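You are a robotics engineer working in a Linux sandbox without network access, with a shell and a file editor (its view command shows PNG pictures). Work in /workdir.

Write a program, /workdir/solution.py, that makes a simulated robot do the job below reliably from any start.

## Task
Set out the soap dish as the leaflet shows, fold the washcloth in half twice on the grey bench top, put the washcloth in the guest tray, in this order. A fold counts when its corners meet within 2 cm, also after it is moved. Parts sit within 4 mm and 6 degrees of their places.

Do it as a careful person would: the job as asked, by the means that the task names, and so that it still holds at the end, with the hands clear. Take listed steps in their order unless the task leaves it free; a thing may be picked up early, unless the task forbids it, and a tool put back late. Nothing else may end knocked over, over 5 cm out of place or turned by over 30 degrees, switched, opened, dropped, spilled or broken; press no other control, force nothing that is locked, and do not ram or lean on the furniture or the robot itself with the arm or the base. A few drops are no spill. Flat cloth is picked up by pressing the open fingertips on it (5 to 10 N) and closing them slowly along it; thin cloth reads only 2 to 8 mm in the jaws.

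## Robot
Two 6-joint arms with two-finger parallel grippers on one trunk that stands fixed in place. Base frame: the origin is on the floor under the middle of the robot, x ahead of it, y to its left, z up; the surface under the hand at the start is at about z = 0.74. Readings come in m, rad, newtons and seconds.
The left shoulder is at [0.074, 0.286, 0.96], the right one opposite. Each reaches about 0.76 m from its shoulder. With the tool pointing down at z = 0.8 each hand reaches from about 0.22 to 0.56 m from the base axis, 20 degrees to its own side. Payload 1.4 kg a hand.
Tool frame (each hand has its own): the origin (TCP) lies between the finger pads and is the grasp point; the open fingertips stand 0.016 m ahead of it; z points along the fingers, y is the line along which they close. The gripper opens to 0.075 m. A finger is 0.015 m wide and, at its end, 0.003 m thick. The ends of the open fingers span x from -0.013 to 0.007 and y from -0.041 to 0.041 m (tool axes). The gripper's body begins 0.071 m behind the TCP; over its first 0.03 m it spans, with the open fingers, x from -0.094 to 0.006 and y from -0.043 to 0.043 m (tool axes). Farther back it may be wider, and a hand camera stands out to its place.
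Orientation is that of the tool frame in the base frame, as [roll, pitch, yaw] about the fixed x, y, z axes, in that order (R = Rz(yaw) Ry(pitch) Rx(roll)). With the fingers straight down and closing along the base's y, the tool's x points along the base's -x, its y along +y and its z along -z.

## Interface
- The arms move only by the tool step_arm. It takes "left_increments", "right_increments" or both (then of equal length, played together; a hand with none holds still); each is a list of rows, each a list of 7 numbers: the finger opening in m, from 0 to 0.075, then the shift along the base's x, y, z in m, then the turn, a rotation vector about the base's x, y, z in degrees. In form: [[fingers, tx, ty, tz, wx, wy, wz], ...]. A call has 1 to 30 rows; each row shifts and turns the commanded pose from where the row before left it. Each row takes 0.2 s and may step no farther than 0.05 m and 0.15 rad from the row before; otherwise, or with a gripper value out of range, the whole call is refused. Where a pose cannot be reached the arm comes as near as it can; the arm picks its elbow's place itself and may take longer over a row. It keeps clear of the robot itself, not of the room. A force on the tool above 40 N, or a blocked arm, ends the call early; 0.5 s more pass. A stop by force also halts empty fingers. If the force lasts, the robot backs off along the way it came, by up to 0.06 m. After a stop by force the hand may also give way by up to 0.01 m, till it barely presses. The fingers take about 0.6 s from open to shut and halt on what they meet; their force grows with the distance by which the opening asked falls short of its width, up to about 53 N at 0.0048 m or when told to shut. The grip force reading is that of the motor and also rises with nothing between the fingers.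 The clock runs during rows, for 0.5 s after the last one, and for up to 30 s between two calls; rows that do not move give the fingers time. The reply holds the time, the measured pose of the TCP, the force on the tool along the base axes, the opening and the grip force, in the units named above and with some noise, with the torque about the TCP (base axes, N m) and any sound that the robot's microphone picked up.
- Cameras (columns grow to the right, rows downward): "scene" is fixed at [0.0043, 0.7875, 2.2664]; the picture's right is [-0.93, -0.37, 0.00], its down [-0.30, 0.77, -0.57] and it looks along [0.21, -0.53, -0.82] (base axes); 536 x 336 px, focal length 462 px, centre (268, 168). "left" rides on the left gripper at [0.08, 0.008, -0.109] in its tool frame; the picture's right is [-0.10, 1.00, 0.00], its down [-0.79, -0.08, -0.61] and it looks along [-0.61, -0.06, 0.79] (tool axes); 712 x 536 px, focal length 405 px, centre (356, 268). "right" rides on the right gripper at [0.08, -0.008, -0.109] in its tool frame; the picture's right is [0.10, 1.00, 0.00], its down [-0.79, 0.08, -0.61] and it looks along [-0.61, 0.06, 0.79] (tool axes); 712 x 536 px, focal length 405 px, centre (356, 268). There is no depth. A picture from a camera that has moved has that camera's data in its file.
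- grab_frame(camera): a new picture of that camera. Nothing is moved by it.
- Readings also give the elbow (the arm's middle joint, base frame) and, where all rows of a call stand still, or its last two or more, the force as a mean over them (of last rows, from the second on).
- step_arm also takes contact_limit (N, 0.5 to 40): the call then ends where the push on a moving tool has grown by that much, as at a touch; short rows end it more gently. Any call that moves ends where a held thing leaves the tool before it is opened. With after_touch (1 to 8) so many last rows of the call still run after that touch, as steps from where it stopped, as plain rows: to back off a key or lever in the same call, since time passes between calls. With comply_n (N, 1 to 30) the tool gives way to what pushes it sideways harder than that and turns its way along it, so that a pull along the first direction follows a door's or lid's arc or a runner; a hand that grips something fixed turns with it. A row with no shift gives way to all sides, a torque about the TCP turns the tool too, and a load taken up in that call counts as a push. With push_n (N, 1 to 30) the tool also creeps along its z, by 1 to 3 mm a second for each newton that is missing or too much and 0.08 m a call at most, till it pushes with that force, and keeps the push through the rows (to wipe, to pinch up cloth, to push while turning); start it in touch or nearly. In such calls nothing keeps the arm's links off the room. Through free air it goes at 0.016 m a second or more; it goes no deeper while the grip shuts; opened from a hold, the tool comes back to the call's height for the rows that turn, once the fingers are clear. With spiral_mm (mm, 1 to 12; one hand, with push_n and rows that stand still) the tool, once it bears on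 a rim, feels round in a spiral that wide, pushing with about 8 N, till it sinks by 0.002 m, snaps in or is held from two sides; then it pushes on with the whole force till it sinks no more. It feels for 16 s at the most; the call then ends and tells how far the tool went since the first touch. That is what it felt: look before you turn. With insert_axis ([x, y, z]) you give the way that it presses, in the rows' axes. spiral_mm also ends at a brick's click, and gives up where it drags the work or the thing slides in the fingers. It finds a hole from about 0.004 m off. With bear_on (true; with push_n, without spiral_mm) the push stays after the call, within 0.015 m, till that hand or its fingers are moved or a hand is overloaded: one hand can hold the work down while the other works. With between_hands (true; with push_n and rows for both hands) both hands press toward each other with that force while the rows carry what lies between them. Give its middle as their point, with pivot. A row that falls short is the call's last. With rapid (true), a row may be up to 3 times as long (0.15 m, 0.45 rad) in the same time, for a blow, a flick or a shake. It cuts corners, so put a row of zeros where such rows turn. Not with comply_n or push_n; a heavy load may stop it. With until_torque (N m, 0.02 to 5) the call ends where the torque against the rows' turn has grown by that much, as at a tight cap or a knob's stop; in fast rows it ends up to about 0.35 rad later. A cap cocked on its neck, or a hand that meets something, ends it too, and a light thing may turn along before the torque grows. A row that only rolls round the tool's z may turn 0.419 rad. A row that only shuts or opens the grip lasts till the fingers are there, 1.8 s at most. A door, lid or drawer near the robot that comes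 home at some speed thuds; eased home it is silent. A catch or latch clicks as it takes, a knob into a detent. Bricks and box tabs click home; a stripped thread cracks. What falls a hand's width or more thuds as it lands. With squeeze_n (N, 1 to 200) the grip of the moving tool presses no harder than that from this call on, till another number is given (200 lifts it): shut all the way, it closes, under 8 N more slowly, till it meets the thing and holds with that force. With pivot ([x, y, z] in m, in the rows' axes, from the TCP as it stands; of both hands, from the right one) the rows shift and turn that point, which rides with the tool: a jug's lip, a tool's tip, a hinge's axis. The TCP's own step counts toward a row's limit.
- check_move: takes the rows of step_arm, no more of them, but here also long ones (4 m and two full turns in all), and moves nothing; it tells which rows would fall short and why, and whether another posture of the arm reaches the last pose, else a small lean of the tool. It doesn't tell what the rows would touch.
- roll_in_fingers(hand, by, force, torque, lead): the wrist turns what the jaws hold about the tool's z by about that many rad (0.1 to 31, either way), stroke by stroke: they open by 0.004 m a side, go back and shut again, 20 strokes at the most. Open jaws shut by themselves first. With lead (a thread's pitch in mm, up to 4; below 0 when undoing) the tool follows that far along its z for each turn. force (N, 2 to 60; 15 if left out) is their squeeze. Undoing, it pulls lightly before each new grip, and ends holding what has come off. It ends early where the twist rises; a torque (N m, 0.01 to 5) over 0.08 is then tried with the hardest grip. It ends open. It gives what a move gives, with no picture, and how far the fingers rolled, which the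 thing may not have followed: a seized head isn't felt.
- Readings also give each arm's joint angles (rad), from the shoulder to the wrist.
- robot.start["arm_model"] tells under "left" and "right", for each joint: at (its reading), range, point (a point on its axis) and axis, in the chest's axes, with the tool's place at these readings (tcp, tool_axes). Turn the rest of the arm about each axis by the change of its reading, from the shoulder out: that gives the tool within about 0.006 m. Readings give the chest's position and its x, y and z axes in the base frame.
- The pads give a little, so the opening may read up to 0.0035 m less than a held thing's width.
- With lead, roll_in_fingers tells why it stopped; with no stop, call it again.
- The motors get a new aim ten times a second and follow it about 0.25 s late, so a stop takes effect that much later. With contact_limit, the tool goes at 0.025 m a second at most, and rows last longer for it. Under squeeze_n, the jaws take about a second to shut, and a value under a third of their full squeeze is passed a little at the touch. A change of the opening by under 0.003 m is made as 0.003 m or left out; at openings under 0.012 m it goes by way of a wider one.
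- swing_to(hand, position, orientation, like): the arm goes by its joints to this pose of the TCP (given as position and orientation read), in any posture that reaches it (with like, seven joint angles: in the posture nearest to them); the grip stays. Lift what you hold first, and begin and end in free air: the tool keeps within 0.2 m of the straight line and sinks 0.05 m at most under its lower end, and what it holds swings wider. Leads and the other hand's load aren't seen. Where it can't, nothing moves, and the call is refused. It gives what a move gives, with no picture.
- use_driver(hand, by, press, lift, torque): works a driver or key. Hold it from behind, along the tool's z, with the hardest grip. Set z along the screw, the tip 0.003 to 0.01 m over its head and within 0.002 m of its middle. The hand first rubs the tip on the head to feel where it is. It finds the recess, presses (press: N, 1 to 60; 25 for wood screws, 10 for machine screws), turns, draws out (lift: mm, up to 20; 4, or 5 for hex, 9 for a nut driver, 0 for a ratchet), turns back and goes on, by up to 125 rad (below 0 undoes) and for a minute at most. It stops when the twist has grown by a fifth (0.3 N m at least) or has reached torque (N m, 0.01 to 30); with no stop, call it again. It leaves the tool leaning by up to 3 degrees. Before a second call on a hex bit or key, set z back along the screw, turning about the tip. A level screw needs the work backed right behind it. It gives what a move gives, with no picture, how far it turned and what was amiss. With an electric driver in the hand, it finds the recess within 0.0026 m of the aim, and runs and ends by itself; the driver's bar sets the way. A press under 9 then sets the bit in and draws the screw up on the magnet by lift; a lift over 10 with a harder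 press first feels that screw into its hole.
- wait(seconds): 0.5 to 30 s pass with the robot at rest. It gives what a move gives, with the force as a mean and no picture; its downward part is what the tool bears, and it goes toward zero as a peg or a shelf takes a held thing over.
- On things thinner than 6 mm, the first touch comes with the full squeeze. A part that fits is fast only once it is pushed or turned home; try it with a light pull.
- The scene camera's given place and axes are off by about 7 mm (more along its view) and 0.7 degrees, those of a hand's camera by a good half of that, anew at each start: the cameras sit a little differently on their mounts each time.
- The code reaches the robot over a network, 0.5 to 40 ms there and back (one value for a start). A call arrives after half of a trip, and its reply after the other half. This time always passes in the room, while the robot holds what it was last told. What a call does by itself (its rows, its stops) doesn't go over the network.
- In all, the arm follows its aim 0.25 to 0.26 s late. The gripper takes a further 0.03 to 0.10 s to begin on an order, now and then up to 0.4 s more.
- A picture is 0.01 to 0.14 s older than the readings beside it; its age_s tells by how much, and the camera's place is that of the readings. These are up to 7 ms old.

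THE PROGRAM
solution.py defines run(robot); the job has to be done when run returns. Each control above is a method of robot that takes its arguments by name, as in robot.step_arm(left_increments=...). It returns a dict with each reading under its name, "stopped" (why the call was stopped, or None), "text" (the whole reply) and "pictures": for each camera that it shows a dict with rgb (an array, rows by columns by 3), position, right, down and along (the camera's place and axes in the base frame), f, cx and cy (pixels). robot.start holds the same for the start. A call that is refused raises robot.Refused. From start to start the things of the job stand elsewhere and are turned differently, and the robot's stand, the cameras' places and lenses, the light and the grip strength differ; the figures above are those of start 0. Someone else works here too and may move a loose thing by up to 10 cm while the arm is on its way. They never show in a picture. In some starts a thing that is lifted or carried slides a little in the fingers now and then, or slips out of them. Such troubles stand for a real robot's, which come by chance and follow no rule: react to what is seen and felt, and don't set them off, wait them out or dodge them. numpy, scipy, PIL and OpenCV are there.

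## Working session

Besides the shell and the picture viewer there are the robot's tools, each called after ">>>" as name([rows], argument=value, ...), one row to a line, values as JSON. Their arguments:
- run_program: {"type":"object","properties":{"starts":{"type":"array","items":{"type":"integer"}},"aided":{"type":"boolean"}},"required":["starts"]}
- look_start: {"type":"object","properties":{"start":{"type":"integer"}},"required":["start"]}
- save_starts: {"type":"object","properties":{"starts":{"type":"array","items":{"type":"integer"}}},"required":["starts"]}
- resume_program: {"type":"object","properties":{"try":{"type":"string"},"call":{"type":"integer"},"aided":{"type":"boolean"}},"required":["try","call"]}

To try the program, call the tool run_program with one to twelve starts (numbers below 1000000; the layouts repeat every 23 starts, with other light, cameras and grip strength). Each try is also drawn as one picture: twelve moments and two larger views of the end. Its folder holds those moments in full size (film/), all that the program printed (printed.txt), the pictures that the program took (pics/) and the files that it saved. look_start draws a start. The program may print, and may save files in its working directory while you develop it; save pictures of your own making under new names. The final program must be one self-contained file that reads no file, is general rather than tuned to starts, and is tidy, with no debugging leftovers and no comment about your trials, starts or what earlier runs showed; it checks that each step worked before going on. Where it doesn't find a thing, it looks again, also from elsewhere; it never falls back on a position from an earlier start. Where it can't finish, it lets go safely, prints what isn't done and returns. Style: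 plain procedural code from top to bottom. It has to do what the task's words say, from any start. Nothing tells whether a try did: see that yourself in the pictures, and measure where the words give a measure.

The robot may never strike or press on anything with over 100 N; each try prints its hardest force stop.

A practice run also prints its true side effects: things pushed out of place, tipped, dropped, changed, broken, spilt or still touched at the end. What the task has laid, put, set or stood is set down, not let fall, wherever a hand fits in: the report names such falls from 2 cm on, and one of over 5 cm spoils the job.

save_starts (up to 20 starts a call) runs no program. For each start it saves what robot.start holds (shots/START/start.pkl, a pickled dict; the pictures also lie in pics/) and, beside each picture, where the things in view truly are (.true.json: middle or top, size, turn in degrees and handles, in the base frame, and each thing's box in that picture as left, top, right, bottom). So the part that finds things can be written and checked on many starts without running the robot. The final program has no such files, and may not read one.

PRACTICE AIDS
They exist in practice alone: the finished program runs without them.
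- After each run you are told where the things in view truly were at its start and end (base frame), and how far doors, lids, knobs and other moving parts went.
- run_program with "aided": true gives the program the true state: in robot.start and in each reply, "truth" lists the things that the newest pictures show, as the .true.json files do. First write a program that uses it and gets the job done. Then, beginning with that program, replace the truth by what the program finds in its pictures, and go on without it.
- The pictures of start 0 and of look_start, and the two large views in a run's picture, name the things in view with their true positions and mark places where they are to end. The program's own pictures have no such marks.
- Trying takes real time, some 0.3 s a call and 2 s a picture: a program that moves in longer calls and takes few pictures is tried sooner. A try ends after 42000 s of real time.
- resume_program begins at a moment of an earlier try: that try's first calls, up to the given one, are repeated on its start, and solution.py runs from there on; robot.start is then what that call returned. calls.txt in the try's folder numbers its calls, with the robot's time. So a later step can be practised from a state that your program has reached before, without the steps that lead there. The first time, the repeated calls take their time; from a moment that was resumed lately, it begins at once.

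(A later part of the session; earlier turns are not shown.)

```bash
cd /workdir; cat src/40_parts.py
```

```text
# ------------------------------------------------------------------ choosing how to take a part

LEANS = np.arange(-20, 36, 5) * DEG
SIDES = (0, -3, 3, -6, 6)   # sideways tilts that a grip may have, in degrees
GRIP_HEIGHT = {"dish": 0.008, "rest": 0.011, "soap": 0.009}   # of the fingertips above a part's foot
SEAT = {"dish": TRAY_FLOOR, "rest": TRAY_FLOOR + 0.004, "soap": TRAY_FLOOR + 0.026}   # its foot in the tray
RIM = {"dish": DECK, "rest": TRAY_FLOOR + 0.0185, "soap": TRAY_FLOOR + 0.026}          # what it has to clear


def grip_on(name, lean, flip=0.0, side=0.0, height=0.0):
    """The fingertips' pose in a part's own frame."""
    return (max(height, GRIP_HEIGHT[name]) + 0.007 * abs(np.sin(lean))) * UP, tool_axes(flip, lean, side)


def grip_costs(hand, name, poses, sides=(0,)):
    """For each pose of a part and each lean: the cost of the best grip in reach, and its flip and side tilt."""
    choices = np.array([(flip, side * DEG) for flip in (0, np.pi) for side in sides])
    grips = [grip_on(name, lean, *choice) for lean in LEANS for choice in choices]
    tips = [compose(pose, grip) for pose in poses for grip in grips]
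    room = np.minimum(joints_for(hand, tips)[1], joints_for(hand, [raised(tip, 0.035) for tip in tips])[1])
    room = room.reshape(len(poses), len(LEANS), len(choices))
    costs = (abs(choices[:, 1]) / (2 * DEG) + ((LEANS[:, None] - 5 * DEG) / (22 * DEG)) ** 2
             + np.where(room > 0.015, 0.1 / (abs(room) + 0.05), np.inf))
    return costs.min(2), choices[costs.argmin(2)]


def clearance(without):
    """For each cell of the grid, how far it is to the bench's edges and to all things but this one."""
    free = ~BENCH["taken"] & (bench_margin(GRID) > -0.015)
    for name in THINGS.keys() - {without}:
        free &= beside(name) > 0
    return ndimage.distance_transform_edt(free) * CELL


def seat_of(name, tray):
    return compose(tray, flat_pose(0, POCKET_Y, SEAT[name], 0))


def at_seat(name):
    return np.linalg.norm((THINGS[name][0] - seat_of(name, THINGS["tray"])[0])[:2]) < 0.02


def plan_carry(name):
    """The hand and lean for a part, and the free spot to take it to first if it can't go to the tray at once."""
    take = {hand: grip_costs(hand, name, [THINGS[name]], SIDES)[0][0] for hand in HANDS}
    put = grip_costs("right", name, [seat_of(name, THINGS["tray"])], SIDES + (-9, 9))[0][0]
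    put += np.maximum(LEANS - 15 * DEG, 0) / (2.5 * DEG)   # with more lean the camera sees too little of the seat
    plans = [((take["right"] + put).min(), "right", LEANS[(take["right"] + put).argmin()], None)]
    free = clearance(name)[::10, ::10]
    cells = GRID[::10, ::10]
    near = (free > 0.055) & (cells[..., 0] < 0.58) & (cells[..., 1] > THINGS["tray"][0][1])
    near &= np.linalg.norm(cells - ARM["right"]["point"][0][:2], axis=2) < 0.62
    spots = [flat_pose(*cell, BENCH_Z, yaw) for cell in cells[near] for yaw in np.arange(0, np.pi, 15 * DEG)]
    if spots and plans[0][0] > 3.5 and not at_seat(name):
        there = {hand: grip_costs(hand, name, spots)[0] for hand in HANDS}
        onwards = (there["right"] + put).min(1) + np.repeat(0.1 / np.minimum(free[near], 0.08), 12)
        for hand in HANDS:
            costs = take[hand] + there[hand] + onwards[:, None]
            spot, lean = np.unravel_index(costs.argmin(), costs.shape)
            plans.append((costs.min() + 2, hand, LEANS[lean], spots[spot]))
    cost, *plan = min(plans, key=lambda plan: plan[0])
    dbg("plan", name, [(round(float(p[0]), 1), p[1], round(p[2] / DEG), p[3] and ps(p[3])) for p in plans])
    return plan if np.isfinite(cost) else None


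# ------------------------------------------------------------------ moving a part

def holds(hand, name):
    return abs(ARM[hand]["width"] - SHAPES[name]["size"][1] + 0.001) < 0.006


def take_part(hand, name, lean):
    """Grips a part and lifts it a little. Gives its pose in the hand, or None."""
    pose, again = THINGS[name], at_seat(name)
    flip, side = grip_costs(hand, name, [pose], SIDES + (-9, 9))[1][0, abs(LEANS - lean).argmin()]
    height = RIM[name] + 0.003 + BENCH_Z - pose[0][2] if again else 0.0
    grip = grip_on(name, lean, flip, side, height)
    park(OTHER[hand])
    ARM[hand]["grip"] = OPEN if again else min(OPEN, SHAPES[name]["size"][1] + 0.02)
    travel(hand, raised(compose(pose, grip), 0.045), 0.85)
    for above in (0.022, 0.0):
        found = measure(still_look(hand), name, pose, 0.02)
        if found and apart(found["pose"], pose) < 0.025:
            pose = found["pose"] if pose[1][2, 2] < np.cos(15 * DEG) else levelled(found["pose"], found["pose"][0][2])
        elif not again:
            return back_off(hand)
        dbg("take", name, ps(pose), "hand", ps(hand_pose(hand)))
        move({hand: raised(compose(pose, grip), above)}, 0.008, 0.0015)
    MARKS.pop(name, None)
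    dbg("grip at", (hand_pose(hand)[0] - compose(pose, grip)[0]) * 1000, miss(hand, compose(pose, grip)))
    set_grip(hand, 0.0, 8, squeeze_n=25)
    dbg("width", ARM[hand]["width"])
    if not holds(hand, name):
        return let_go(hand)
    held = compose(inverse(hand_pose(hand)), pose)
    move({hand: raised(hand_pose(hand), 0.03)}, 0.01)
    upright = inverse(grip_on(name, lean, flip))
    return part_in_hand(still_look(hand), name, (held[0] * [1, 0, 1], upright[1])) or let_go(hand)


def part_in_hand(view, name, held, thorough=True):
    """Measures anew how a part lies in the hand; None if it is gone."""
    if not holds(view["camera"], name):
        return None
    part, spread = compose(view["hand"], held), np.r_[0.005, 0.003, 0.003, 1.5 * DEG, 5 * DEG, 2 * DEG]
    slips = ((0, 0), (-0.01, 0), (0.01, 0), (0, -0.2), (0, 0.2))
    for count, share in ((1, 0.6), (5, 0.42))[thorough:]:
        starts = [compose(part, (shift * X, turn(pitch * Y))) for shift, pitch in slips[:count]]
        found = best_fit(view, name, starts, spread, 0.005, {}, share, 15)
        if found:
            dbg("held", name, compose(inverse(part), found["pose"])[0] * 1000, turn_of(part[1].T @ found["pose"][1]) / DEG)
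            return compose(inverse(view["hand"]), found["pose"])
    return held


def let_go(hand):
    set_grip(hand, OPEN, 4)
    back_off(hand)


def hand_for(hand, goal, held):
    """The fingertips' pose that puts the held part at the goal, tipped sideways if it is out of reach otherwise."""
    for side in (0, -2, 2, -4, 4, -6, 6, -9, 9):
        tipped = goal[0] + 0.029 * abs(side) * DEG * UP, goal[1] @ turn(side * DEG * X)
        pose = compose(tipped, inverse(held))
        if in_reach(hand, [pose, raised(pose, 0.02)], 0.005):
            return pose
    return None


def carry(hand, name, held, goal, height):
    """Takes the held part to this height over the goal, turned the way that is in reach. Gives that goal."""
    def ease(end):
        pose = compose(end, inverse(held))
        facing = abs(wrap(yaw_of(pose[1]) + np.pi - bearing(hand, end[0]))) < 2.1
        return joints_for(hand, [pose])[1][0] + (hand_for(hand, end, held) is not None) + facing

    goal = max(goal, compose(goal, flat_pose(0, 0, 0, np.pi)), key=ease)
    end = raised(hand_for(hand, goal, held) or compose(goal, inverse(held)), height)
    way = np.array([tip_pose(hand, q)[0][:2] for q in np.linspace(ARM[hand]["q"], lifted_joints(hand, end), 12)])
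    clear = (np.linalg.norm(GRID[BENCH["taken"]] - way[:, None], axis=2) < 0.06).sum() < 50
    travel(hand, end, 0.797 if clear else 0.83)   # low, in case it slips
    THINGS[name] = compose(hand_pose(hand), held)
    return goal


def set_on_bench(hand, name, held, spot):
    """Sets the held part down at a spot, or beside it if something has come to lie there."""
    for _ in range(4):
        spot = carry(hand, name, held, spot, 0.025)
        held = part_in_hand(still_look(hand), name, held)
        if not held:
            break
        THINGS[name] = spot
        move({hand: raised(compose(spot, inverse(held)), -0.005)}, 0.005, touching=True)
        dbg("set on bench", compose(hand_pose(hand), held)[0][2] - BENCH_Z)
        if compose(hand_pose(hand), held)[0][2] < BENCH_Z + 0.008:
            break
        BENCH["taken"] |= np.linalg.norm(GRID - spot[0][:2], axis=2) < 0.04
        cells = GRID[clearance(name) > 0.055]
        spot = np.r_[min(cells, key=lambda cell: np.linalg.norm(cell - spot[0][:2] + [0.02, 0])), BENCH_Z], spot[1]
    let_go(hand)
    return bool(held)


def draw_pose(hand, name, outwards, behind):
    """The pose of the shut fingertips behind a part or on it, and their tilt; None if that is out of reach."""
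    (position, axes), size = THINGS[name], SHAPES[name]["size"]
    if behind:
        spot = position + (size[1] / 2 + 0.022) * outwards + 0.012 * UP
    else:
        spot = position - 0.2 * size[0] * axes[:, 0] * (axes[:, 0] @ outwards)
        spot[2] += 0.007 if name == "dish" else size[2] + 0.003
    yaw = bearing(hand, spot)
    for tilt in np.arange(*((24, 47) if behind else (15, 66)), 2) * DEG:
        # Far out the hand lies so low that its camera has to be at its side.
        for roll in [wrap(yaw_of(axes) - yaw, np.pi)] if tilt < 47 * DEG else [-np.pi / 2, np.pi / 2]:
            pose = tipped((spot, tool_axes(yaw + roll)), heading(yaw), tilt)
            if in_reach(hand, [pose, raised(pose, 0.02)], 0.15 if tilt < 40 * DEG else 0.0):
                return pose, tilt
    return None


def plan_draw(name):
    """How to slide a part into reach: the hand, its pose, the shift, and whether it hooks behind the part.
    A pressed fingertip draws a part along its length only, since sideways it would tip it over."""
    (position, axes), free, plans = THINGS[name], clearance(name), []
    lengths = np.array([0.04, 0.06, 0.08, 0.1])
    for angle in np.arange(0, 360, 15):
        outwards, behind = axes @ heading(angle * DEG), name != "dish" and angle % 180 == 90
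        if outwards[0] < 0.2 or not (behind or name == "dish" or abs(wrap(angle, 180)) <= 30):
            continue
        ends = [(position - length * outwards, axes) for length in lengths]
        room = np.minimum.accumulate([free[tuple(((end[0][:2] - GRID[0, 0]) // CELL).astype(int))] for end in ends])
        costs = np.min([grip_costs(hand, name, ends)[0].min(1) for hand in HANDS] + [np.full(4, 12.0)], axis=0)
        costs += lengths / 0.04 + np.maximum(0.05 - room, 0) / 0.005 + 2 * abs(np.sin(angle * DEG))
        for hand in HANDS:
            start = draw_pose(hand, name, outwards, behind)
            if start and outwards @ heading(bearing(hand, position)) > 0.3:
                plans.append((costs.min() + (start[1] / (25 * DEG)) ** 2, hand, start[0],
                              -(lengths[costs.argmin()] + 0.01) * outwards, behind))
    dbg("draws", [(round(float(p[0]), 1), p[1], p[3][:2].round(3).tolist(), p[4]) for p in sorted(plans, key=lambda p: p[0])[:3]])
    return min(plans, key=lambda plan: plan[0])[1:] if plans else None


def draw_nearer(name):
    """Slides a part that is out of reach towards the robot with the shut fingertips."""
    plan, (position, axes) = plan_draw(name), THINGS[name]
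    if not plan:
        return
    hand, pose, shift, behind = plan
    park(OTHER[hand])
    ARM[hand]["grip"] = OPEN
    travel(hand, (pose[0] - (0.075 if behind else 0.045) * pose[1][:, 2] + 0.02 * UP, pose[1]), 0.85)
    found = measure(still_look(hand), name, THINGS[name], 0.02)
    if not found:
        return back_off(hand)
    pose = pose[0] + found["pose"][0] - position, pose[1]
    set_grip(hand, 0.0, 4, squeeze_n=25)
    move({hand: raised(pose, 0.022 if behind else 0.008)}, 0.01, 0.003)
    move({hand: pose}, 0.005, touching=True)
    if not behind:
        press([hand], 4)
    dbg("draw", name, hand, shift, ps(hand_pose(hand)), pose[0], pose[1][:, 2])
    end = (pose if behind else hand_pose(hand))[0] + shift
    move({hand: (end, pose[1])}, 0.005, touching=True, push=0 if behind else 4)
    dbg("drawn", ps(hand_pose(hand)))
    if behind:
        move({hand: raised((end - 0.008 * unit(shift), pose[1]), 0.02)}, 0.008)
    move({hand: (hand_pose(hand)[0] - 0.02 * pose[1][:, 2] + 0.04 * UP, pose[1])}, 0.01)
    set_grip(hand, OPEN, 3)
    MARKS.pop(name, None)
    THINGS[name] = position + shift - 0.01 * unit(shift), axes


# ------------------------------------------------------------------ seating a part

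LEVEL = np.eye(3)


def around(name, tray, part=None):
    """The tray and the parts that come before this one, in their places; also this one, if its pose is given."""
    things = {"tray": tray} | {other: seat_of(other, tray) for other in PARTS[:PARTS.index(name)]}
    return things | {name: part} if part else things


def without(things, name):
    return {other: pose for other, pose in things.items() if other != name}


def tray_in_view(view, things, anew):
    """The tray's pose as a close picture shows it; with anew it may have been shifted a little."""
    tray, spread = things["tray"], np.r_[0.003, 0.003, 0.002, 0.5 * DEG, 0.5 * DEG, 0.7 * DEG] * (2 if anew else 0.5)
    starts = [tray]
    if anew:
        starts += [compose(tray, (shift, LEVEL)) for shift in (0.012 * Y, -0.012 * Y, 0.008 * X, -0.008 * X)]
    found = best_fit(view, "tray", starts, spread, 0.007 if anew else 0.0025, without(things, "tray"), 0.5, 40)
    dbg("tray in view", found and (compose(inverse(tray), found["pose"])[0] * 1000, turn_of(tray[1].T @ found["pose"][1]) / DEG))
    return found and found["pose"]


def tray_by_dish(view, things, anew):
    """The tray's pose as the dish in its pocket shows it."""
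    spread = np.r_[0.003, 0.003, 0.002, 0.5 * DEG, 0.5 * DEG, 0.7 * DEG] * (1.5 if anew else 0.5)
    found = best_fit(view, "dish", [things["dish"]], spread, 0.005 if anew else 0.003, without(things, "dish"), 0.55, 22)
    dbg("dish in view", found and (compose(inverse(things["dish"]), found["pose"])[0] * 1000, turn_of(things["dish"][1].T @ found["pose"][1]) / DEG))
    return found and compose(found["pose"], inverse(flat_pose(0, POCKET_Y, SEAT["dish"], 0)))


def look_at_seat(hand, name, job, anew=False):
    """Measures the held part and its seat in one picture and notes them in job; False if one of them is gone."""
    view = still_look(hand)
    job["held"] = part_in_hand(view, name, job["held"], anew)
    if not job["held"]:
        return False
    part, seen = compose(view["hand"], job["held"]), None
    if anew or name == "dish":
        seen = tray_in_view(view, around(name, job["tray"], part), anew)
    if name != "dish":
        seen = tray_by_dish(view, around(name, seen or job["tray"], part), anew) or seen
    job["tray"] = seen or job["tray"]
    seat = seat_of(name, job["tray"])
    if name == "soap":
        seat = compose(seat, (ASKEW["rest"][:3] * [0.6, 0.6, 0], yaw_matrix(0.6 * ASKEW["rest"][5])))
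    job.update(part=part, seat=turned_like(seat, part))
    job["lies"] = compose(inverse(job["seat"]), part)
    dbg("lies", name, job["lies"][0] * 1000, turn_of(job["lies"][1]) / DEG, true_lie(name))
    return bool(seen) or not anew


def hand_over_seat(hand, job, lie):
    """The fingertips' pose that gives the held part this pose in its seat's frame."""
    goal = compose(job["seat"], lie)
    return hand_for(hand, goal, job["held"]) or compose(goal, inverse(job["held"]))


def hover(hand, name, job, lie):
    move({hand: hand_over_seat(hand, job, lie)}, 0.008, 0.0015)
    return look_at_seat(hand, name, job)


def line_up(hand, name, job, lie, within):
    """Nudges the held part, at its present height, till the pictures show it over this place."""
    for _ in range(4):
        shift = job["seat"][1] @ (lie[0] - job["lies"][0]) * [1, 1, 0]
        yaw = wrap(yaw_of(lie[1]) - yaw_of(job["lies"][1]))
        astray = np.linalg.norm([*shift, 0.04 * yaw])
        if astray < within:
            break
        if astray > 0.006:
            move({hand: (hand_pose(hand)[0] + shift, yaw_matrix(yaw) @ hand_pose(hand)[1])}, 0.008, 0.0015)
        else:
            nudge(hand, job["part"][0], shift, yaw)
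        if not look_at_seat(hand, name, job):
            return False
    return True


def sink(hand, name, job, heights):
    """Lowers the held part straight down, by way of these heights over its seat, and looks where it has got to."""
    start, height = hand_pose(hand), job["lies"][0][2]
    for lower in heights:
        settle(hand, raised(start, lower - height), 0.0011)
    return look_at_seat(hand, name, job)


def lower_dish(hand, job):
    """Dips a corner of the dish into the pocket and slides it against both walls. Let go, it then drops in."""
    half = SHAPES["dish"]["size"] / 2

    def dipped(corner, height, gap=0.0045):
        axes, low = turn([-8 * DEG * corner[1], 5 * DEG * corner[0], 0]), corner * half
        return low - axes @ low - gap * corner + height * UP, axes

    def ease(corner):
        poses = [compose(compose(job["seat"], dipped(corner, 0.005, gap)), inverse(job["held"])) for gap in (0.0045, -0.006)]
        return min(*joints_for(hand, poses)[1], 0.1) - max(np.arccos(-poses[0][1][2, 2]) - 25 * DEG, 0) / 4

    def depth():
        return compose(job["lies"], (corner * half, LEVEL))[0][2]

    corner = max((x * X + y * Y for x in (1, -1) for y in (1, -1)), key=ease)
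    over, inside = dipped(corner, 0.012), dipped(corner, 0.0022)
    dbg("corner", corner, ease(corner), over[0] * 1000)
    for _ in range(3):
        if not (hover(hand, "dish", job, over) and line_up(hand, "dish", job, over, 0.0015)
                and sink(hand, "dish", job, [inside[0][2]])):
            return
        if depth() < 0.0048:
            break
    for beyond in (0.003, 0.007, 0.012):
        short = (corner * -job["lies"][0])[:2]
        dbg("low corner", depth() * 1000, short * 1000)
        if short.max() < 0.0002 or depth() > 0.0065:
            break
        way = corner * np.r_[np.maximum(short, 0) + np.where(short > 0.0002, beyond, 0.002), 0]
        nudge(hand, job["part"][0], job["seat"][1] @ way * [1, 1, 0] + (0.0025 - depth()) * UP)
        if not look_at_seat(hand, "dish", job, True):
            break


def lower_rest(hand, job):
    """Lowers the rest till it is well inside the dish, with the fingertips still above the rim."""
    depth, aim = RIM["rest"] - SEAT["rest"], 0.0
    for _ in range(4):
        over = aim * X + (depth + 0.003) * UP, LEVEL
        if not (hover(hand, "rest", job, over) and line_up(hand, "rest", job, over, 0.001)):
            return
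        before = job["held"]
        if not sink(hand, "rest", job, [depth, 0.0065]):
            return
        risen = (before[1].T @ job["held"][1])[2, 0]   # its front end, if the rim has tipped it in the fingers
        if abs(risen) > 0.07:
            aim -= 0.002 * np.sign(risen)
        elif job["lies"][0][2] < depth - 0.004:
            line_up(hand, "rest", job, (0 * X, LEVEL), 0.0013)
            return


def lower_soap(hand, job):
    over = 0.005 * UP, LEVEL
    if hover(hand, "soap", job, over) and line_up(hand, "soap", job, over, 0.0015) and sink(hand, "soap", job, [0.0015]):
        line_up(hand, "soap", job, over, 0.0011)


def set_in_tray(hand, name, held):
    """Takes the held part to its seat, lines it up in pictures that show both, lowers it and lets go."""
    job, depth = {"held": held}, RIM[name] - SEAT[name]
    for last in (False, True):
        job["tray"] = THINGS["tray"]
        carry(hand, name, job["held"], seat_of(name, job["tray"]), depth + 0.035)
        if look_at_seat(hand, name, job, True) or not job["held"] or last:
            break
        back_off(hand)
        find_tray_with(OTHER[hand])
    if job["held"] and hover(hand, name, job, ((depth + 0.016) * UP, LEVEL)):
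        {"dish": lower_dish, "rest": lower_rest, "soap": lower_soap}[name](hand, job)
    let_go(hand)
    if job["held"]:
        THINGS[name] = job["seat"]
        note_tray(job["tray"])
    return bool(job["held"])


def note_tray(pose):
    """The tray slides easily; once it has, it is a new landmark."""
    if apart(pose, THINGS["tray"], 0.1) > 0.005:
        MARKS.pop("tray", None)
        THINGS["tray"] = levelled(pose, BENCH_Z)


def find_tray_with(hand):
    """Looks for the tray near its last place, with the hand that holds nothing."""
    guess = THINGS["tray"]
    for distance in (0.42, 0.36):
        found = measure(go_look(hand, guess[0], distance, lean=-20 * DEG, floor=0.88), "tray", guess, 0.14)
        if found:
            guess = found["pose"]
    note_tray(guess)
    park(hand)


def fits_at_seat(view, name):
    """Fits a part as if it sat in its seat, on the rim, and with each end or side on the rim.
    For each of these: the share of its edges that fit, and its shift and turn from the seat."""
    tray = tray_in_view(view, around(name, THINGS["tray"], seat_of(name, THINGS["tray"])), True)
    if not tray:
        return None
    note_tray(tray)
    if name != "dish":
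        tray = tray_by_dish(view, around(name, tray, seat_of(name, tray)), True) or tray
    seat, rise, size = seat_of(name, tray), RIM[name] - SEAT[name], SHAPES[name]["size"]
    lies = [(0 * UP, LEVEL), (rise * UP, LEVEL)]
    lies += [(0.004 * way + rise / 2 * UP, turn(np.cross(way, UP) * rise / abs(way @ size))) for way in (X, -X, Y, -Y)]
    spread = np.r_[0.003, 0.003, 0.002, 1.5 * DEG, 1.5 * DEG, 3 * DEG]
    fits = [fit(view, name, compose(seat, lie), spread, 0.005, around(name, tray)) for lie in lies]
    if not all(fits):
        return None
    lies = [compose(inverse(seat), found["pose"]) for found in fits]
    return np.array([np.r_[found["share"], lie[0], turn_of(lie[1])] for found, lie in zip(fits, lies)])


def is_seated(name, slack):
    """Looks from two sides whether a part sits in its place, and notes where it is; None if it doesn't show there."""
    tables = []
    for swing, lean in np.array([(15, -20), (-30, 10), (50, -5)]) * DEG:
        view = go_look("right", seat_of(name, THINGS["tray"])[0], 0.2, swing, lean, above=10 * DEG, floor=0.83)
        table = fits_at_seat(view, name) if view else None
        if table is not None:
            tables.append(table)
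        elif not tables:
            find_tray_with("right")
        if len(tables) == 2:
            break
    if not tables:
        return None
    table = np.mean(tables, axis=0)
    best = table[np.argmax(table[:, 0] + 0.03 * (np.arange(len(table)) == 0))]
    dbg("seated", name, len(tables), table[:, 0].round(2), best[1:4] * 1000, best[4:] / DEG, true_lie(name))
    if best[0] < {"dish": 0.5, "rest": 0.3, "soap": 0.42}[name]:
        return None
    ASKEW[name] = best[1:]
    THINGS[name] = compose(seat_of(name, THINGS["tray"]), (best[1:4], turn(best[4:])))
    astray = best[1:3] + {"dish": 0, "rest": 0.5 * ASKEW["dish"][:2], "soap": -0.5 * ASKEW["rest"][:2]}[name]
    within = {"dish": 0.0032, "rest": 0.003, "soap": 0.0024}[name]
    return bool(max(np.linalg.norm(astray) / within, best[3] / 0.0035, np.linalg.norm(best[4:6]) / (3.2 * DEG),
                    abs(best[6]) / (4 * DEG)) < slack)


def fit_aslant(view, name, place):
    """The best fit of a part that lies on something near this place, at any height and slope."""
    slopes = [LEVEL] + [turn(0.25 * axis) for axis in (X, -X, Y, -Y)]
    guesses = [pose for level in (0.008, 0.028) for pose in candidates([view], name, 2, place, 0.12, BENCH_Z + level)]
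    starts = [(position, axes @ slope) for position, axes in guesses for slope in slopes]
    spread = np.r_[0.008, 0.008, 0.006, 6 * DEG, 6 * DEG, 5 * DEG]
    return starts and best_fit(view, name, starts, spread, 0.007, around(name, THINGS["tray"]), least_share(name, starts[0][0]), 30)


def find_aslant(name, place):
    """Looks for a part that has fallen onto the tray or the cloth near this place, till two pictures agree on it."""
    hand, seen = nearest_hand(place), []
    for swing in np.array([-25, 35, -60, 5]) * DEG:
        view = go_look(hand, np.r_[place[:2], BENCH_Z + 0.02], 0.25, swing, above=10 * DEG)
        found = view and fit_aslant(view, name, place)
        if found and any(apart(turned_like(found["pose"], pose), pose, 0.04) < 0.012 for pose in seen):
            THINGS[name] = found["pose"]
            dbg("found aslant", name, ps(found["pose"]), np.arccos(found["pose"][1][2, 2]) / DEG)
            return True
        if found:
            seen.append(found["pose"])
            place = found["pose"][0]
        elif swing > 0 and not seen:
            break
    return False


def find_again(name):
    """Looks for a part that isn't in the hand: near its last place, then all over the bench, the tray and the cloth."""
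    last, heap = THINGS[name], cloth_outline([look("scene")], work_place(SIDE / 2), span=0.36)
    places = [seat_of(name, THINGS["tray"])[0], way_in()[0]] + ([heap["middle"]] if heap else [])
    if confirm(name, levelled(last, BENCH_Z)) or find_aslant(name, last[0]) or find(name):
        return True
    return any(find_aslant(name, place) for place in places)


def bring_to_tray(name):
    """Takes a part from where it is to its seat, by way of a nearer spot if need be. Tells whether it may lie there."""
    for _ in range(12):
        plan = plan_carry(name)
        if plan:
            hand, lean, spot = plan
            held = take_part(hand, name, lean)
            if held and spot and set_on_bench(hand, name, held, spot):
                continue
            if held and not spot and set_in_tray(hand, name, held):
                return True
        else:
            draw_nearer(name)
        if at_seat(name):
            return True
        if not find_again(name):
            break
    return False


def set_out(name):
    """Sets a part in its place, and sets it anew while the pictures show it askew."""
    for slack in (1.0, 1.0, 1.0, 1.1, 1.2, 1.3, 1.5):
        if not bring_to_tray(name):
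            break
        seated = is_seated(name, slack)
        if seated:
            return True
        if seated is None and not find_again(name):
            break
    return False
```

```bash
cd /workdir; sed -n 1,75p src/20_see.py; grep -n "^def " src/20_see.py src/30_survey.py; sed -n '/^def go_look/,/^def /p' src/30_survey.py src/20_see.py; cat runs/040_start47/printed.txt | tail -12
```

```text
# ------------------------------------------------------------------ pictures

# Convex pieces of the finger on the tool's +y side (y from its pad), in the tool frame.
FINGER_CUTS = [(0.016, 0.0065, -0.008, 0.003), (-0.013, 0.006, -0.029, 0.007),
               (-0.052, 0.006, -0.058, 0.024), (-0.071, 0.004, -0.060, 0.025)]
APEX = np.array([0.0062, 0.0388, 0.0150])   # the corner of an open fingertip that the camera sees on top


def project(view, points):
    local = (points - view["pose"][0]) @ view["pose"][1]
    return local[..., :2] / np.maximum(local[..., 2:], 1e-3) * view["f"] + view["centre"]


def on_plane(view, pixels, z):
    rays = np.c_[(pixels - view["centre"]) / view["f"], np.ones(len(pixels))] @ view["pose"][1].T
    return view["pose"][0] + rays * ((z - view["pose"][0][2]) / np.minimum(rays[:, 2:], -1e-3))


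def sample(image, pixels):
    """Interpolated values of an image at pixels given as an array of rows by columns by 2."""
    pixels = pixels.astype(np.float32)
    return cv2.remap(image, pixels[..., 0], pixels[..., 1], cv2.INTER_LINEAR, borderMode=cv2.BORDER_REPLICATE)


def gripper_mask(view, hand, width):
    """Where the hand's own gripper hides the view."""
    mask = np.zeros(view["rgb"].shape[:2], np.uint8)
    pieces = [[(x, y, z) for x in (0.004, -0.06) for y in (-0.062, 0.062) for z in (-0.062, -0.085)]]
    for side in (-1, 1):
        cuts = [[(x, side * (width / 2 + y), z) for x in (near, far) for y in (0, thick)]
                for z, near, far, thick in FINGER_CUTS]
        pieces += [a + b for a, b in zip(cuts, cuts[1:])]
    for piece in pieces:
        pixels = project(view | {"pose": ARM[hand]["camera"]}, np.array(piece) - TIP)
        cv2.fillConvexPoly(mask, cv2.convexHull(pixels.round().astype(np.int32)), 1)
    return cv2.dilate(mask, np.ones((9, 9), np.uint8)) > 0


def make_view(picture, camera):
    rgb = np.asarray(picture["rgb"])
    view = {"camera": camera, "rgb": rgb, "f": picture["f"], "centre": np.array([picture["cx"], picture["cy"]]) - 0.5,
            "log": np.log(cv2.GaussianBlur(rgb.astype(np.float32), (0, 0), 0.8) + 6)}
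    if camera in HANDS:
        view.update(q=ARM[camera]["q"], width=ARM[camera]["width"])
        return refresh(view)
    return view | {"pose": camera_pose(picture), "blind": np.zeros(rgb.shape[:2], bool)}


def refresh(view):
    """Works out a hand camera's place with the present calibration."""
    hand = view["camera"]
    view["hand"] = tip_pose(hand, view["q"])
    view["pose"] = compose(view["hand"], ARM[hand]["camera"])
    view["blind"] = gripper_mask(view, hand, view["width"])
    return view


def look(camera):
    return make_view(ROBOT["link"].grab_frame(camera=camera)["pictures"][camera], camera)


def shade(view, weights):
    return view["log"] @ np.array(weights, np.float32)


def fingertip_pixel(view, guess):
    """The top of the dark fingertip near this pixel, if it stands out from what is behind it."""
    left, top = int(guess[0]) - 40, int(guess[1]) - 40
    patch = cv2.GaussianBlur(view["rgb"].max(2).astype(np.float32), (0, 0), 0.7)[top:top + 100, left:left + 80]
    patch = cv2.resize(patch, None, fx=4, fy=4)
    dark, light = np.percentile(patch[-60:], 15), np.median(patch[:200])
    mask = cv2.morphologyEx((patch < dark + 0.45 * (light - dark)).astype(np.uint8), cv2.MORPH_OPEN, np.ones((9, 9)))
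    labels = cv2.connectedComponents(mask)[1]
src/20_see.py:11:def project(view, points):
src/20_see.py:16:def on_plane(view, pixels, z):
src/20_see.py:21:def sample(image, pixels):
src/20_see.py:27:def gripper_mask(view, hand, width):
src/20_see.py:41:def make_view(picture, camera):
src/20_see.py:51:def refresh(view):
src/20_see.py:60:def look(camera):
src/20_see.py:64:def shade(view, weights):
src/20_see.py:68:def fingertip_pixel(view, guess):
src/20_see.py:85:def calibrate_camera(hand, views):
src/20_see.py:117:def edge_points(a, b, faces, weights, radius=0.0, crease=False):
src/20_see.py:125:def ring_points(half, y, z, level, facing, weights, radius=0.0, trim=0.0, crease=False):
src/20_see.py:136:def block_points(size, weights, radius, corner):
src/20_see.py:146:def shape(size, boxes, points, tone, period):
src/20_see.py:152:def tray_shape(w=0.103, n=0.142, h=0.026, wall=0.006, pocket=(0.0485, 0.030)):
src/20_see.py:169:def dish_shape(n=0.0475, w=0.029, h=0.0185, wall=0.0028, radius=0.001, corner=0.004):
src/20_see.py:177:def rest_shape(n=0.042, w=0.0235, h=0.022, runner=0.0078, step=0.014, slat=0.0092, pitch=0.01875, radius=0.0008):
src/20_see.py:189:def soap_shape(n=0.0372, w=0.0218, h=0.026, radius=0.0065):
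src/20_see.py:203:def rays_hit(boxes, eye, points, near, far):
src/20_see.py:211:def on_wood(point):
src/20_see.py:217:def visible_edges(view, name, pose, others):
src/20_see.py:247:def edge_profiles(view, name, pose, others, reach):
src/20_see.py:268:def edge_offsets(steps, fall, bloom, reach):
src/20_see.py:277:def best_shift(view, name, pose, spread, search, others):
src/20_see.py:294:def fit(view, name, pose, spread, search=0.006, others=None):
src/20_see.py:323:def least_share(name, place):
src/20_see.py:328:def best_fit(view, name, starts, spread, search, others, share, count):
src/20_see.py:341:def grid_over(low, high, cell=CELL):
src/20_see.py:348:def bench_margin(points):
src/20_see.py:353:def from_above(view, image, z, grid=GRID):
src/20_see.py:364:def colourful(view):
src/20_see.py:371:def evidence(views, name, level, grid):
src/20_see.py:393:def template(name, yaw):
src/20_see.py:405:def candidates(views, name, count, middle=(0.47, -0.05), radius=0.5, level=BENCH_Z):
src/20_see.py:425:def is_calibrated(hand):
src/20_see.py:429:def note_sight(view, name, found):
src/20_see.py:443:def levelled(pose, z):
src/20_see.py:447:def calibrate():
src/30_survey.py:5:def bearing(hand, point):
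src/30_survey.py:10:def view_pose(hand, target, distance, axes, above):
src/30_survey.py:16:def go_look(hand, target, distance, swing=0.0, lean=-15 * DEG, side=0.0, above=6 * DEG, floor=0.85):
src/30_survey.py:37:def still_look(hand):
src/30_survey.py:47:def nearest_hand(point):
src/30_survey.py:51:def turned_like(pose, model):
src/30_survey.py:56:def measure(view, name, guess, radius=0.05):
src/30_survey.py:71:def sight(hand, name, guess, distance, *angles, **options):
src/30_survey.py:80:def overview(hand, shift=0.0):
src/30_survey.py:89:def confirm(name, guess):
src/30_survey.py:109:def find(name, views=()):
src/30_survey.py:122:def bench_edge(views, axis, inner, outer, across):
src/30_survey.py:139:def beside(name):
src/30_survey.py:145:def map_bench(views):
src/30_survey.py:156:def survey():
def go_look(hand, target, distance, swing=0.0, lean=-15 * DEG, side=0.0, above=6 * DEG, floor=0.85):
    """Takes a picture of the target from the free pose in reach that is most like the one asked."""
    park(OTHER[hand])
    costs, poses = [], []
    for farther in (0, -0.03, 0.04, 0.08, 0.13, 0.2, 0.3):
        for share in (1, 0.75, 0.5, 0.25, 0):
            for more in np.arange(-20, 56, 5) * DEG:
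                axes = tool_axes(bearing(hand, target) + swing * share, lean + more, side * share)
                pose = view_pose(hand, target, distance + farther, axes, above)
                if pose[0][2] >= floor and 0.16 < pose[0][0] < 0.57 and -27 * DEG < lean + more < 35 * DEG:
                    costs.append((farther / 0.06) ** 2 + ((1 - share) / 0.4) ** 2 + (more / (15 * DEG)) ** 2)
                    poses.append(pose)
    if not poses:
        return None
    costs = np.where(joints_for(hand, poses)[1] > 0.03, costs, np.inf)
    if np.isinf(costs.min()):
        return None
    travel(hand, poses[costs.argmin()], 0.86)
    return still_look(hand)


def still_look(hand):
variant 5
452 start x [-4,1,1,3] y [-4,2,-6,8] z [3,8,17,25] xy 14 moved [0. 0.] top 33 w 0.0 0.0
468 lifted x [-2,2,1,0] y [-5,2,-5,8] z [3,7,20,24] xy 14 moved [-5. -4.] top 97 w 0.0082 0.0
476 in x [-6,2,3,0] y [1,0,-7,6] z [7,9,24,28] xy 13 moved [0. 5.] top 99 w 0.0082 0.0702
482 shut x [-1,4,0,-3] y [-3,-1,-4,8] z [22,27,39,40] xy 12 moved [-7.  8.] top 40 w 0.0082 0.0086
485 left off x [-1,4,0,-3] y [-3,-1,-5,8] z [22,27,39,40] xy 13 moved [-7.  8.] top 40 w 0.0402 0.0086
488 hanging x [-1,6,-2,-3] y [-8,-2,1,10] z [198,202,212,204] xy 19 moved [-6. 73.] top 212 w 0.0402 0.0086
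493 laid x [4,7,-5,-6] y [-6,-3,-1,11] z [57,65,72,67] xy 20 moved [ 125. -402.] top 72 w 0.0402 0.0086
496 released x [3,4,-5,-3] y [-3,-4,-3,11] z [8,23,24,30] xy 17 moved [ 134. -429.] top 36 w 0.0402 0.0296
```

```bash
cd /workdir; sed -n 103,116p src/20_see.py; sed -n 150,168p src/20_see.py; sed -n 36,47p src/30_survey.py; sed -n 120,183p src/30_survey.py; ls runs/040_start47/pics | tail -22; cd dev; cat last.py; python3 last.py 040 4 0.55 left,right
```

```text
    ARM[hand]["camera"] = moved(change)
    return True


# ------------------------------------------------------------------ shapes of the things

# Weights of log red, green and blue that are high on a material.
WOODY, BRIGHT, WHITE = (1, 0, -1), (1 / 3, 1 / 3, 1 / 3), (0, 0.3, 0.7)
BROWN, PINK, GREEN = (1, -0.7, -0.45), (1, -2, 1), (-1, 1.5, -0.5)
BROWN_ON_WOOD = (1.15, -1.95, 0.95)
TRAY_FLOOR, DECK, POCKET_Y, WELL_Y, WELL = 0.005, 0.013, 0.100, -0.039, 0.194
X, Y, Z = np.eye(3)




def tray_shape(w=0.103, n=0.142, h=0.026, wall=0.006, pocket=(0.0485, 0.030)):
    front = WELL_Y + WELL / 2
    boxes = [[(-w, -n, 0), (wall - w, n, h)], [(w - wall, -n, 0), (w, n, h)], [(-w, -n, 0), (w, wall - n, h)],
             [(-w, -n, 0), (w, n, TRAY_FLOOR)], [(-w, front, 0), (w, POCKET_Y - pocket[1], DECK)],
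             [(-w, POCKET_Y + pocket[1], 0), (w, n, DECK)], [(-w, front, 0), (-pocket[0], n, DECK)],
             [(pocket[0], front, 0), (w, n, DECK)]]
    points = ring_points((w, n), 0, 0, -Z, 1, WOODY) + ring_points(pocket, POCKET_Y, DECK, Z, -1, BRIGHT, crease=True)
    for s in (-1, 1):
        points += edge_points((s * w, -n, h), (s * w, n, h), (Z, s * X), WOODY)
        points += edge_points((s * (w - wall), wall - n, h), (s * (w - wall), n, h), (Z, -s * X), BRIGHT, crease=True)
    points += edge_points((-w, -n, h), (w, -n, h), (Z, -Y), WOODY)
    points += edge_points((wall - w, n, DECK), (w - wall, n, DECK), (Z, Y), WOODY)
    points += edge_points((wall - w, wall - n, h), (w - wall, wall - n, h), (Z, Y), BRIGHT, crease=True)
    points += edge_points((wall - w, front, DECK), (w - wall, front, DECK), (Z, -Y), BRIGHT, crease=True)
    return shape((2 * w, 2 * n, h), boxes, points, (WOODY, 0.35), 2 * np.pi)



def still_look(hand):
    """A picture from the hand's camera once the arm has come to rest."""
    for _ in range(3):
        before = hand_pose(hand)
        set_grip(hand, ARM[hand]["grip"], 1)
        if miss(hand, before) < 0.0005:
            break
    return look(hand)


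def nearest_hand(point):


def bench_edge(views, axis, inner, outer, across):
    """The first long straight edge of the grey top on the way from inner to outer along this axis."""
    along = np.arange(inner, outer, np.sign(outer - inner) * CELL)
    grid = np.stack(np.meshgrid(along, np.arange(*across, CELL), indexing="ij"), -1)[..., ::1 - 2 * axis]
    total, weight = 0.0, 15.0
    for view in views:
        light, shown = from_above(view, view["log"], BENCH_Z, grid)
        grey = from_above(view, colourful(view), BENCH_Z, grid)[0] < 0.12
        shown = (shown[4:] > 0) & (shown[:-4] > 0) & grey[:-4]
        step = np.clip((light[4:] - light[:-4]) / 0.2, -1, 1) * shown[..., None]
        total, weight = total + abs(step.sum(1)).max(1), weight + shown.sum(1)
    score = ndimage.gaussian_filter1d(total / weight, 1.5)
    peaks = (score == ndimage.maximum_filter1d(score, 15)) & (score > 0.65 * score.max())
    dbg("edge", axis, along[2:-2][peaks], score[peaks], score[:max(1, peaks.argmax() - 8)].max())
    return along[2 + peaks.argmax()]


def beside(name):
    """For each cell of the grid, about how far it lies outside a thing."""
    position, axes = THINGS[name]
    return (abs((GRID - position[:2]) @ axes[:2, :2]) - SHAPES[name]["size"][:2] / 2).max(2)


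def map_bench(views):
    """Notes the bench top's edges, and the cells on which something coloured other than the known things lies."""
    total, weight = 0.0, 0.01
    for view in views:
        colour, shown = from_above(refresh(view), colourful(view), BENCH_Z + 0.005)
        total, weight = total + shown * (colour > 0.15), weight + shown
    BENCH["taken"] = (total / weight > 0.6) & (np.min([beside(name) for name in THINGS], axis=0) > 0.015)
    BENCH["front"] = bench_edge(views, 0, 0.38, 0.12, (-0.45, 0.2))
    BENCH["left"] = bench_edge(views, 1, 0.15, 0.55, (BENCH["front"] + 0.02, 0.75))


def survey():
    """Calibrates the cameras and arms on the tray and the parts, and finds the bench top's edges."""
    views = {hand: overview(hand) for hand in HANDS}
    park("right")
    scene = look("scene")
    for hand in HANDS:
        calibrate_camera(hand, views[hand])
    if not find("tray", [refresh(view) for view in views["left"] + views["right"]] + [scene]):
        return False
    for hand, stands in (("right", ((0.30, 45, 10, 12), (0.26, 0, 10, -15), (0.28, -50, 0, 0), (0.33, -40, -25, 12))),
                         ("left", ((0.42, 0, -20, 0), (0.36, 25, -10, 12), (0.34, -35, -10, -12), (0.28, -10, 0, 0)))):
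        for distance, *angles in stands:
            view = sight(hand, "tray", THINGS["tray"], distance, *np.array(angles) * DEG, floor=0.88 if hand == "left" else 0.85)
            views[hand] += [view] if view else []
    for hand in HANDS:
        calibrate_camera(hand, views[hand])
    calibrate()
    views = views["left"] + views["right"]
    map_bench(views)
    for name in PARTS:
        if not find(name, [refresh(view) for view in views] + [scene]):
            return False
    for hand in HANDS:
        for name in PARTS:
            if hand != nearest_hand(THINGS[name][0]):
                sight(hand, name, THINGS[name], 0.25, floor=0.85)
    map_bench(views)
    return True
530_right.json
530_right.png
533_right.json
533_right.png
534_scene.json
534_scene.png
537_scene.json
537_scene.png
539_right.json
539_right.png
540_scene.json
540_scene.png
542_right.json
542_right.png
544_right.json
544_right.png
545_scene.json
545_scene.png
548_scene.json
548_scene.png
553_right.json
553_right.png
from lib import *
# usage: last.py run cols scale cams [from]  -> montage of the hand pictures of a (resumed) run
d=glob.glob(f'/workdir/runs/{sys.argv[1]}*')[0]; cams=sys.argv[4].split(',')
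vs=pickle.load(open(d+'/views.pkl','rb'))[1]
files=sorted(glob.glob(d+'/pics/*.png'),key=lambda f:int(os.path.basename(f).split('_')[0]))[-len(vs):]
n0=int(sys.argv[5]) if len(sys.argv)>5 else 0; n1=int(sys.argv[6]) if len(sys.argv)>6 else 99999
sel=[(v,f) for v,f in zip(vs,files) if v['camera'] in cams and n0<=v['n']<=n1]
mont([np.clip(cv2.imread(f)[:430,60:660]*1.25,0,255).astype(np.uint8) if v['camera']!='scene' else cv2.imread(f) for v,f in sel],int(sys.argv[2]),float(sys.argv[3]),[f"{v['n']} {v['camera']}" for v,f in sel],'/workdir/view/m.png')
```

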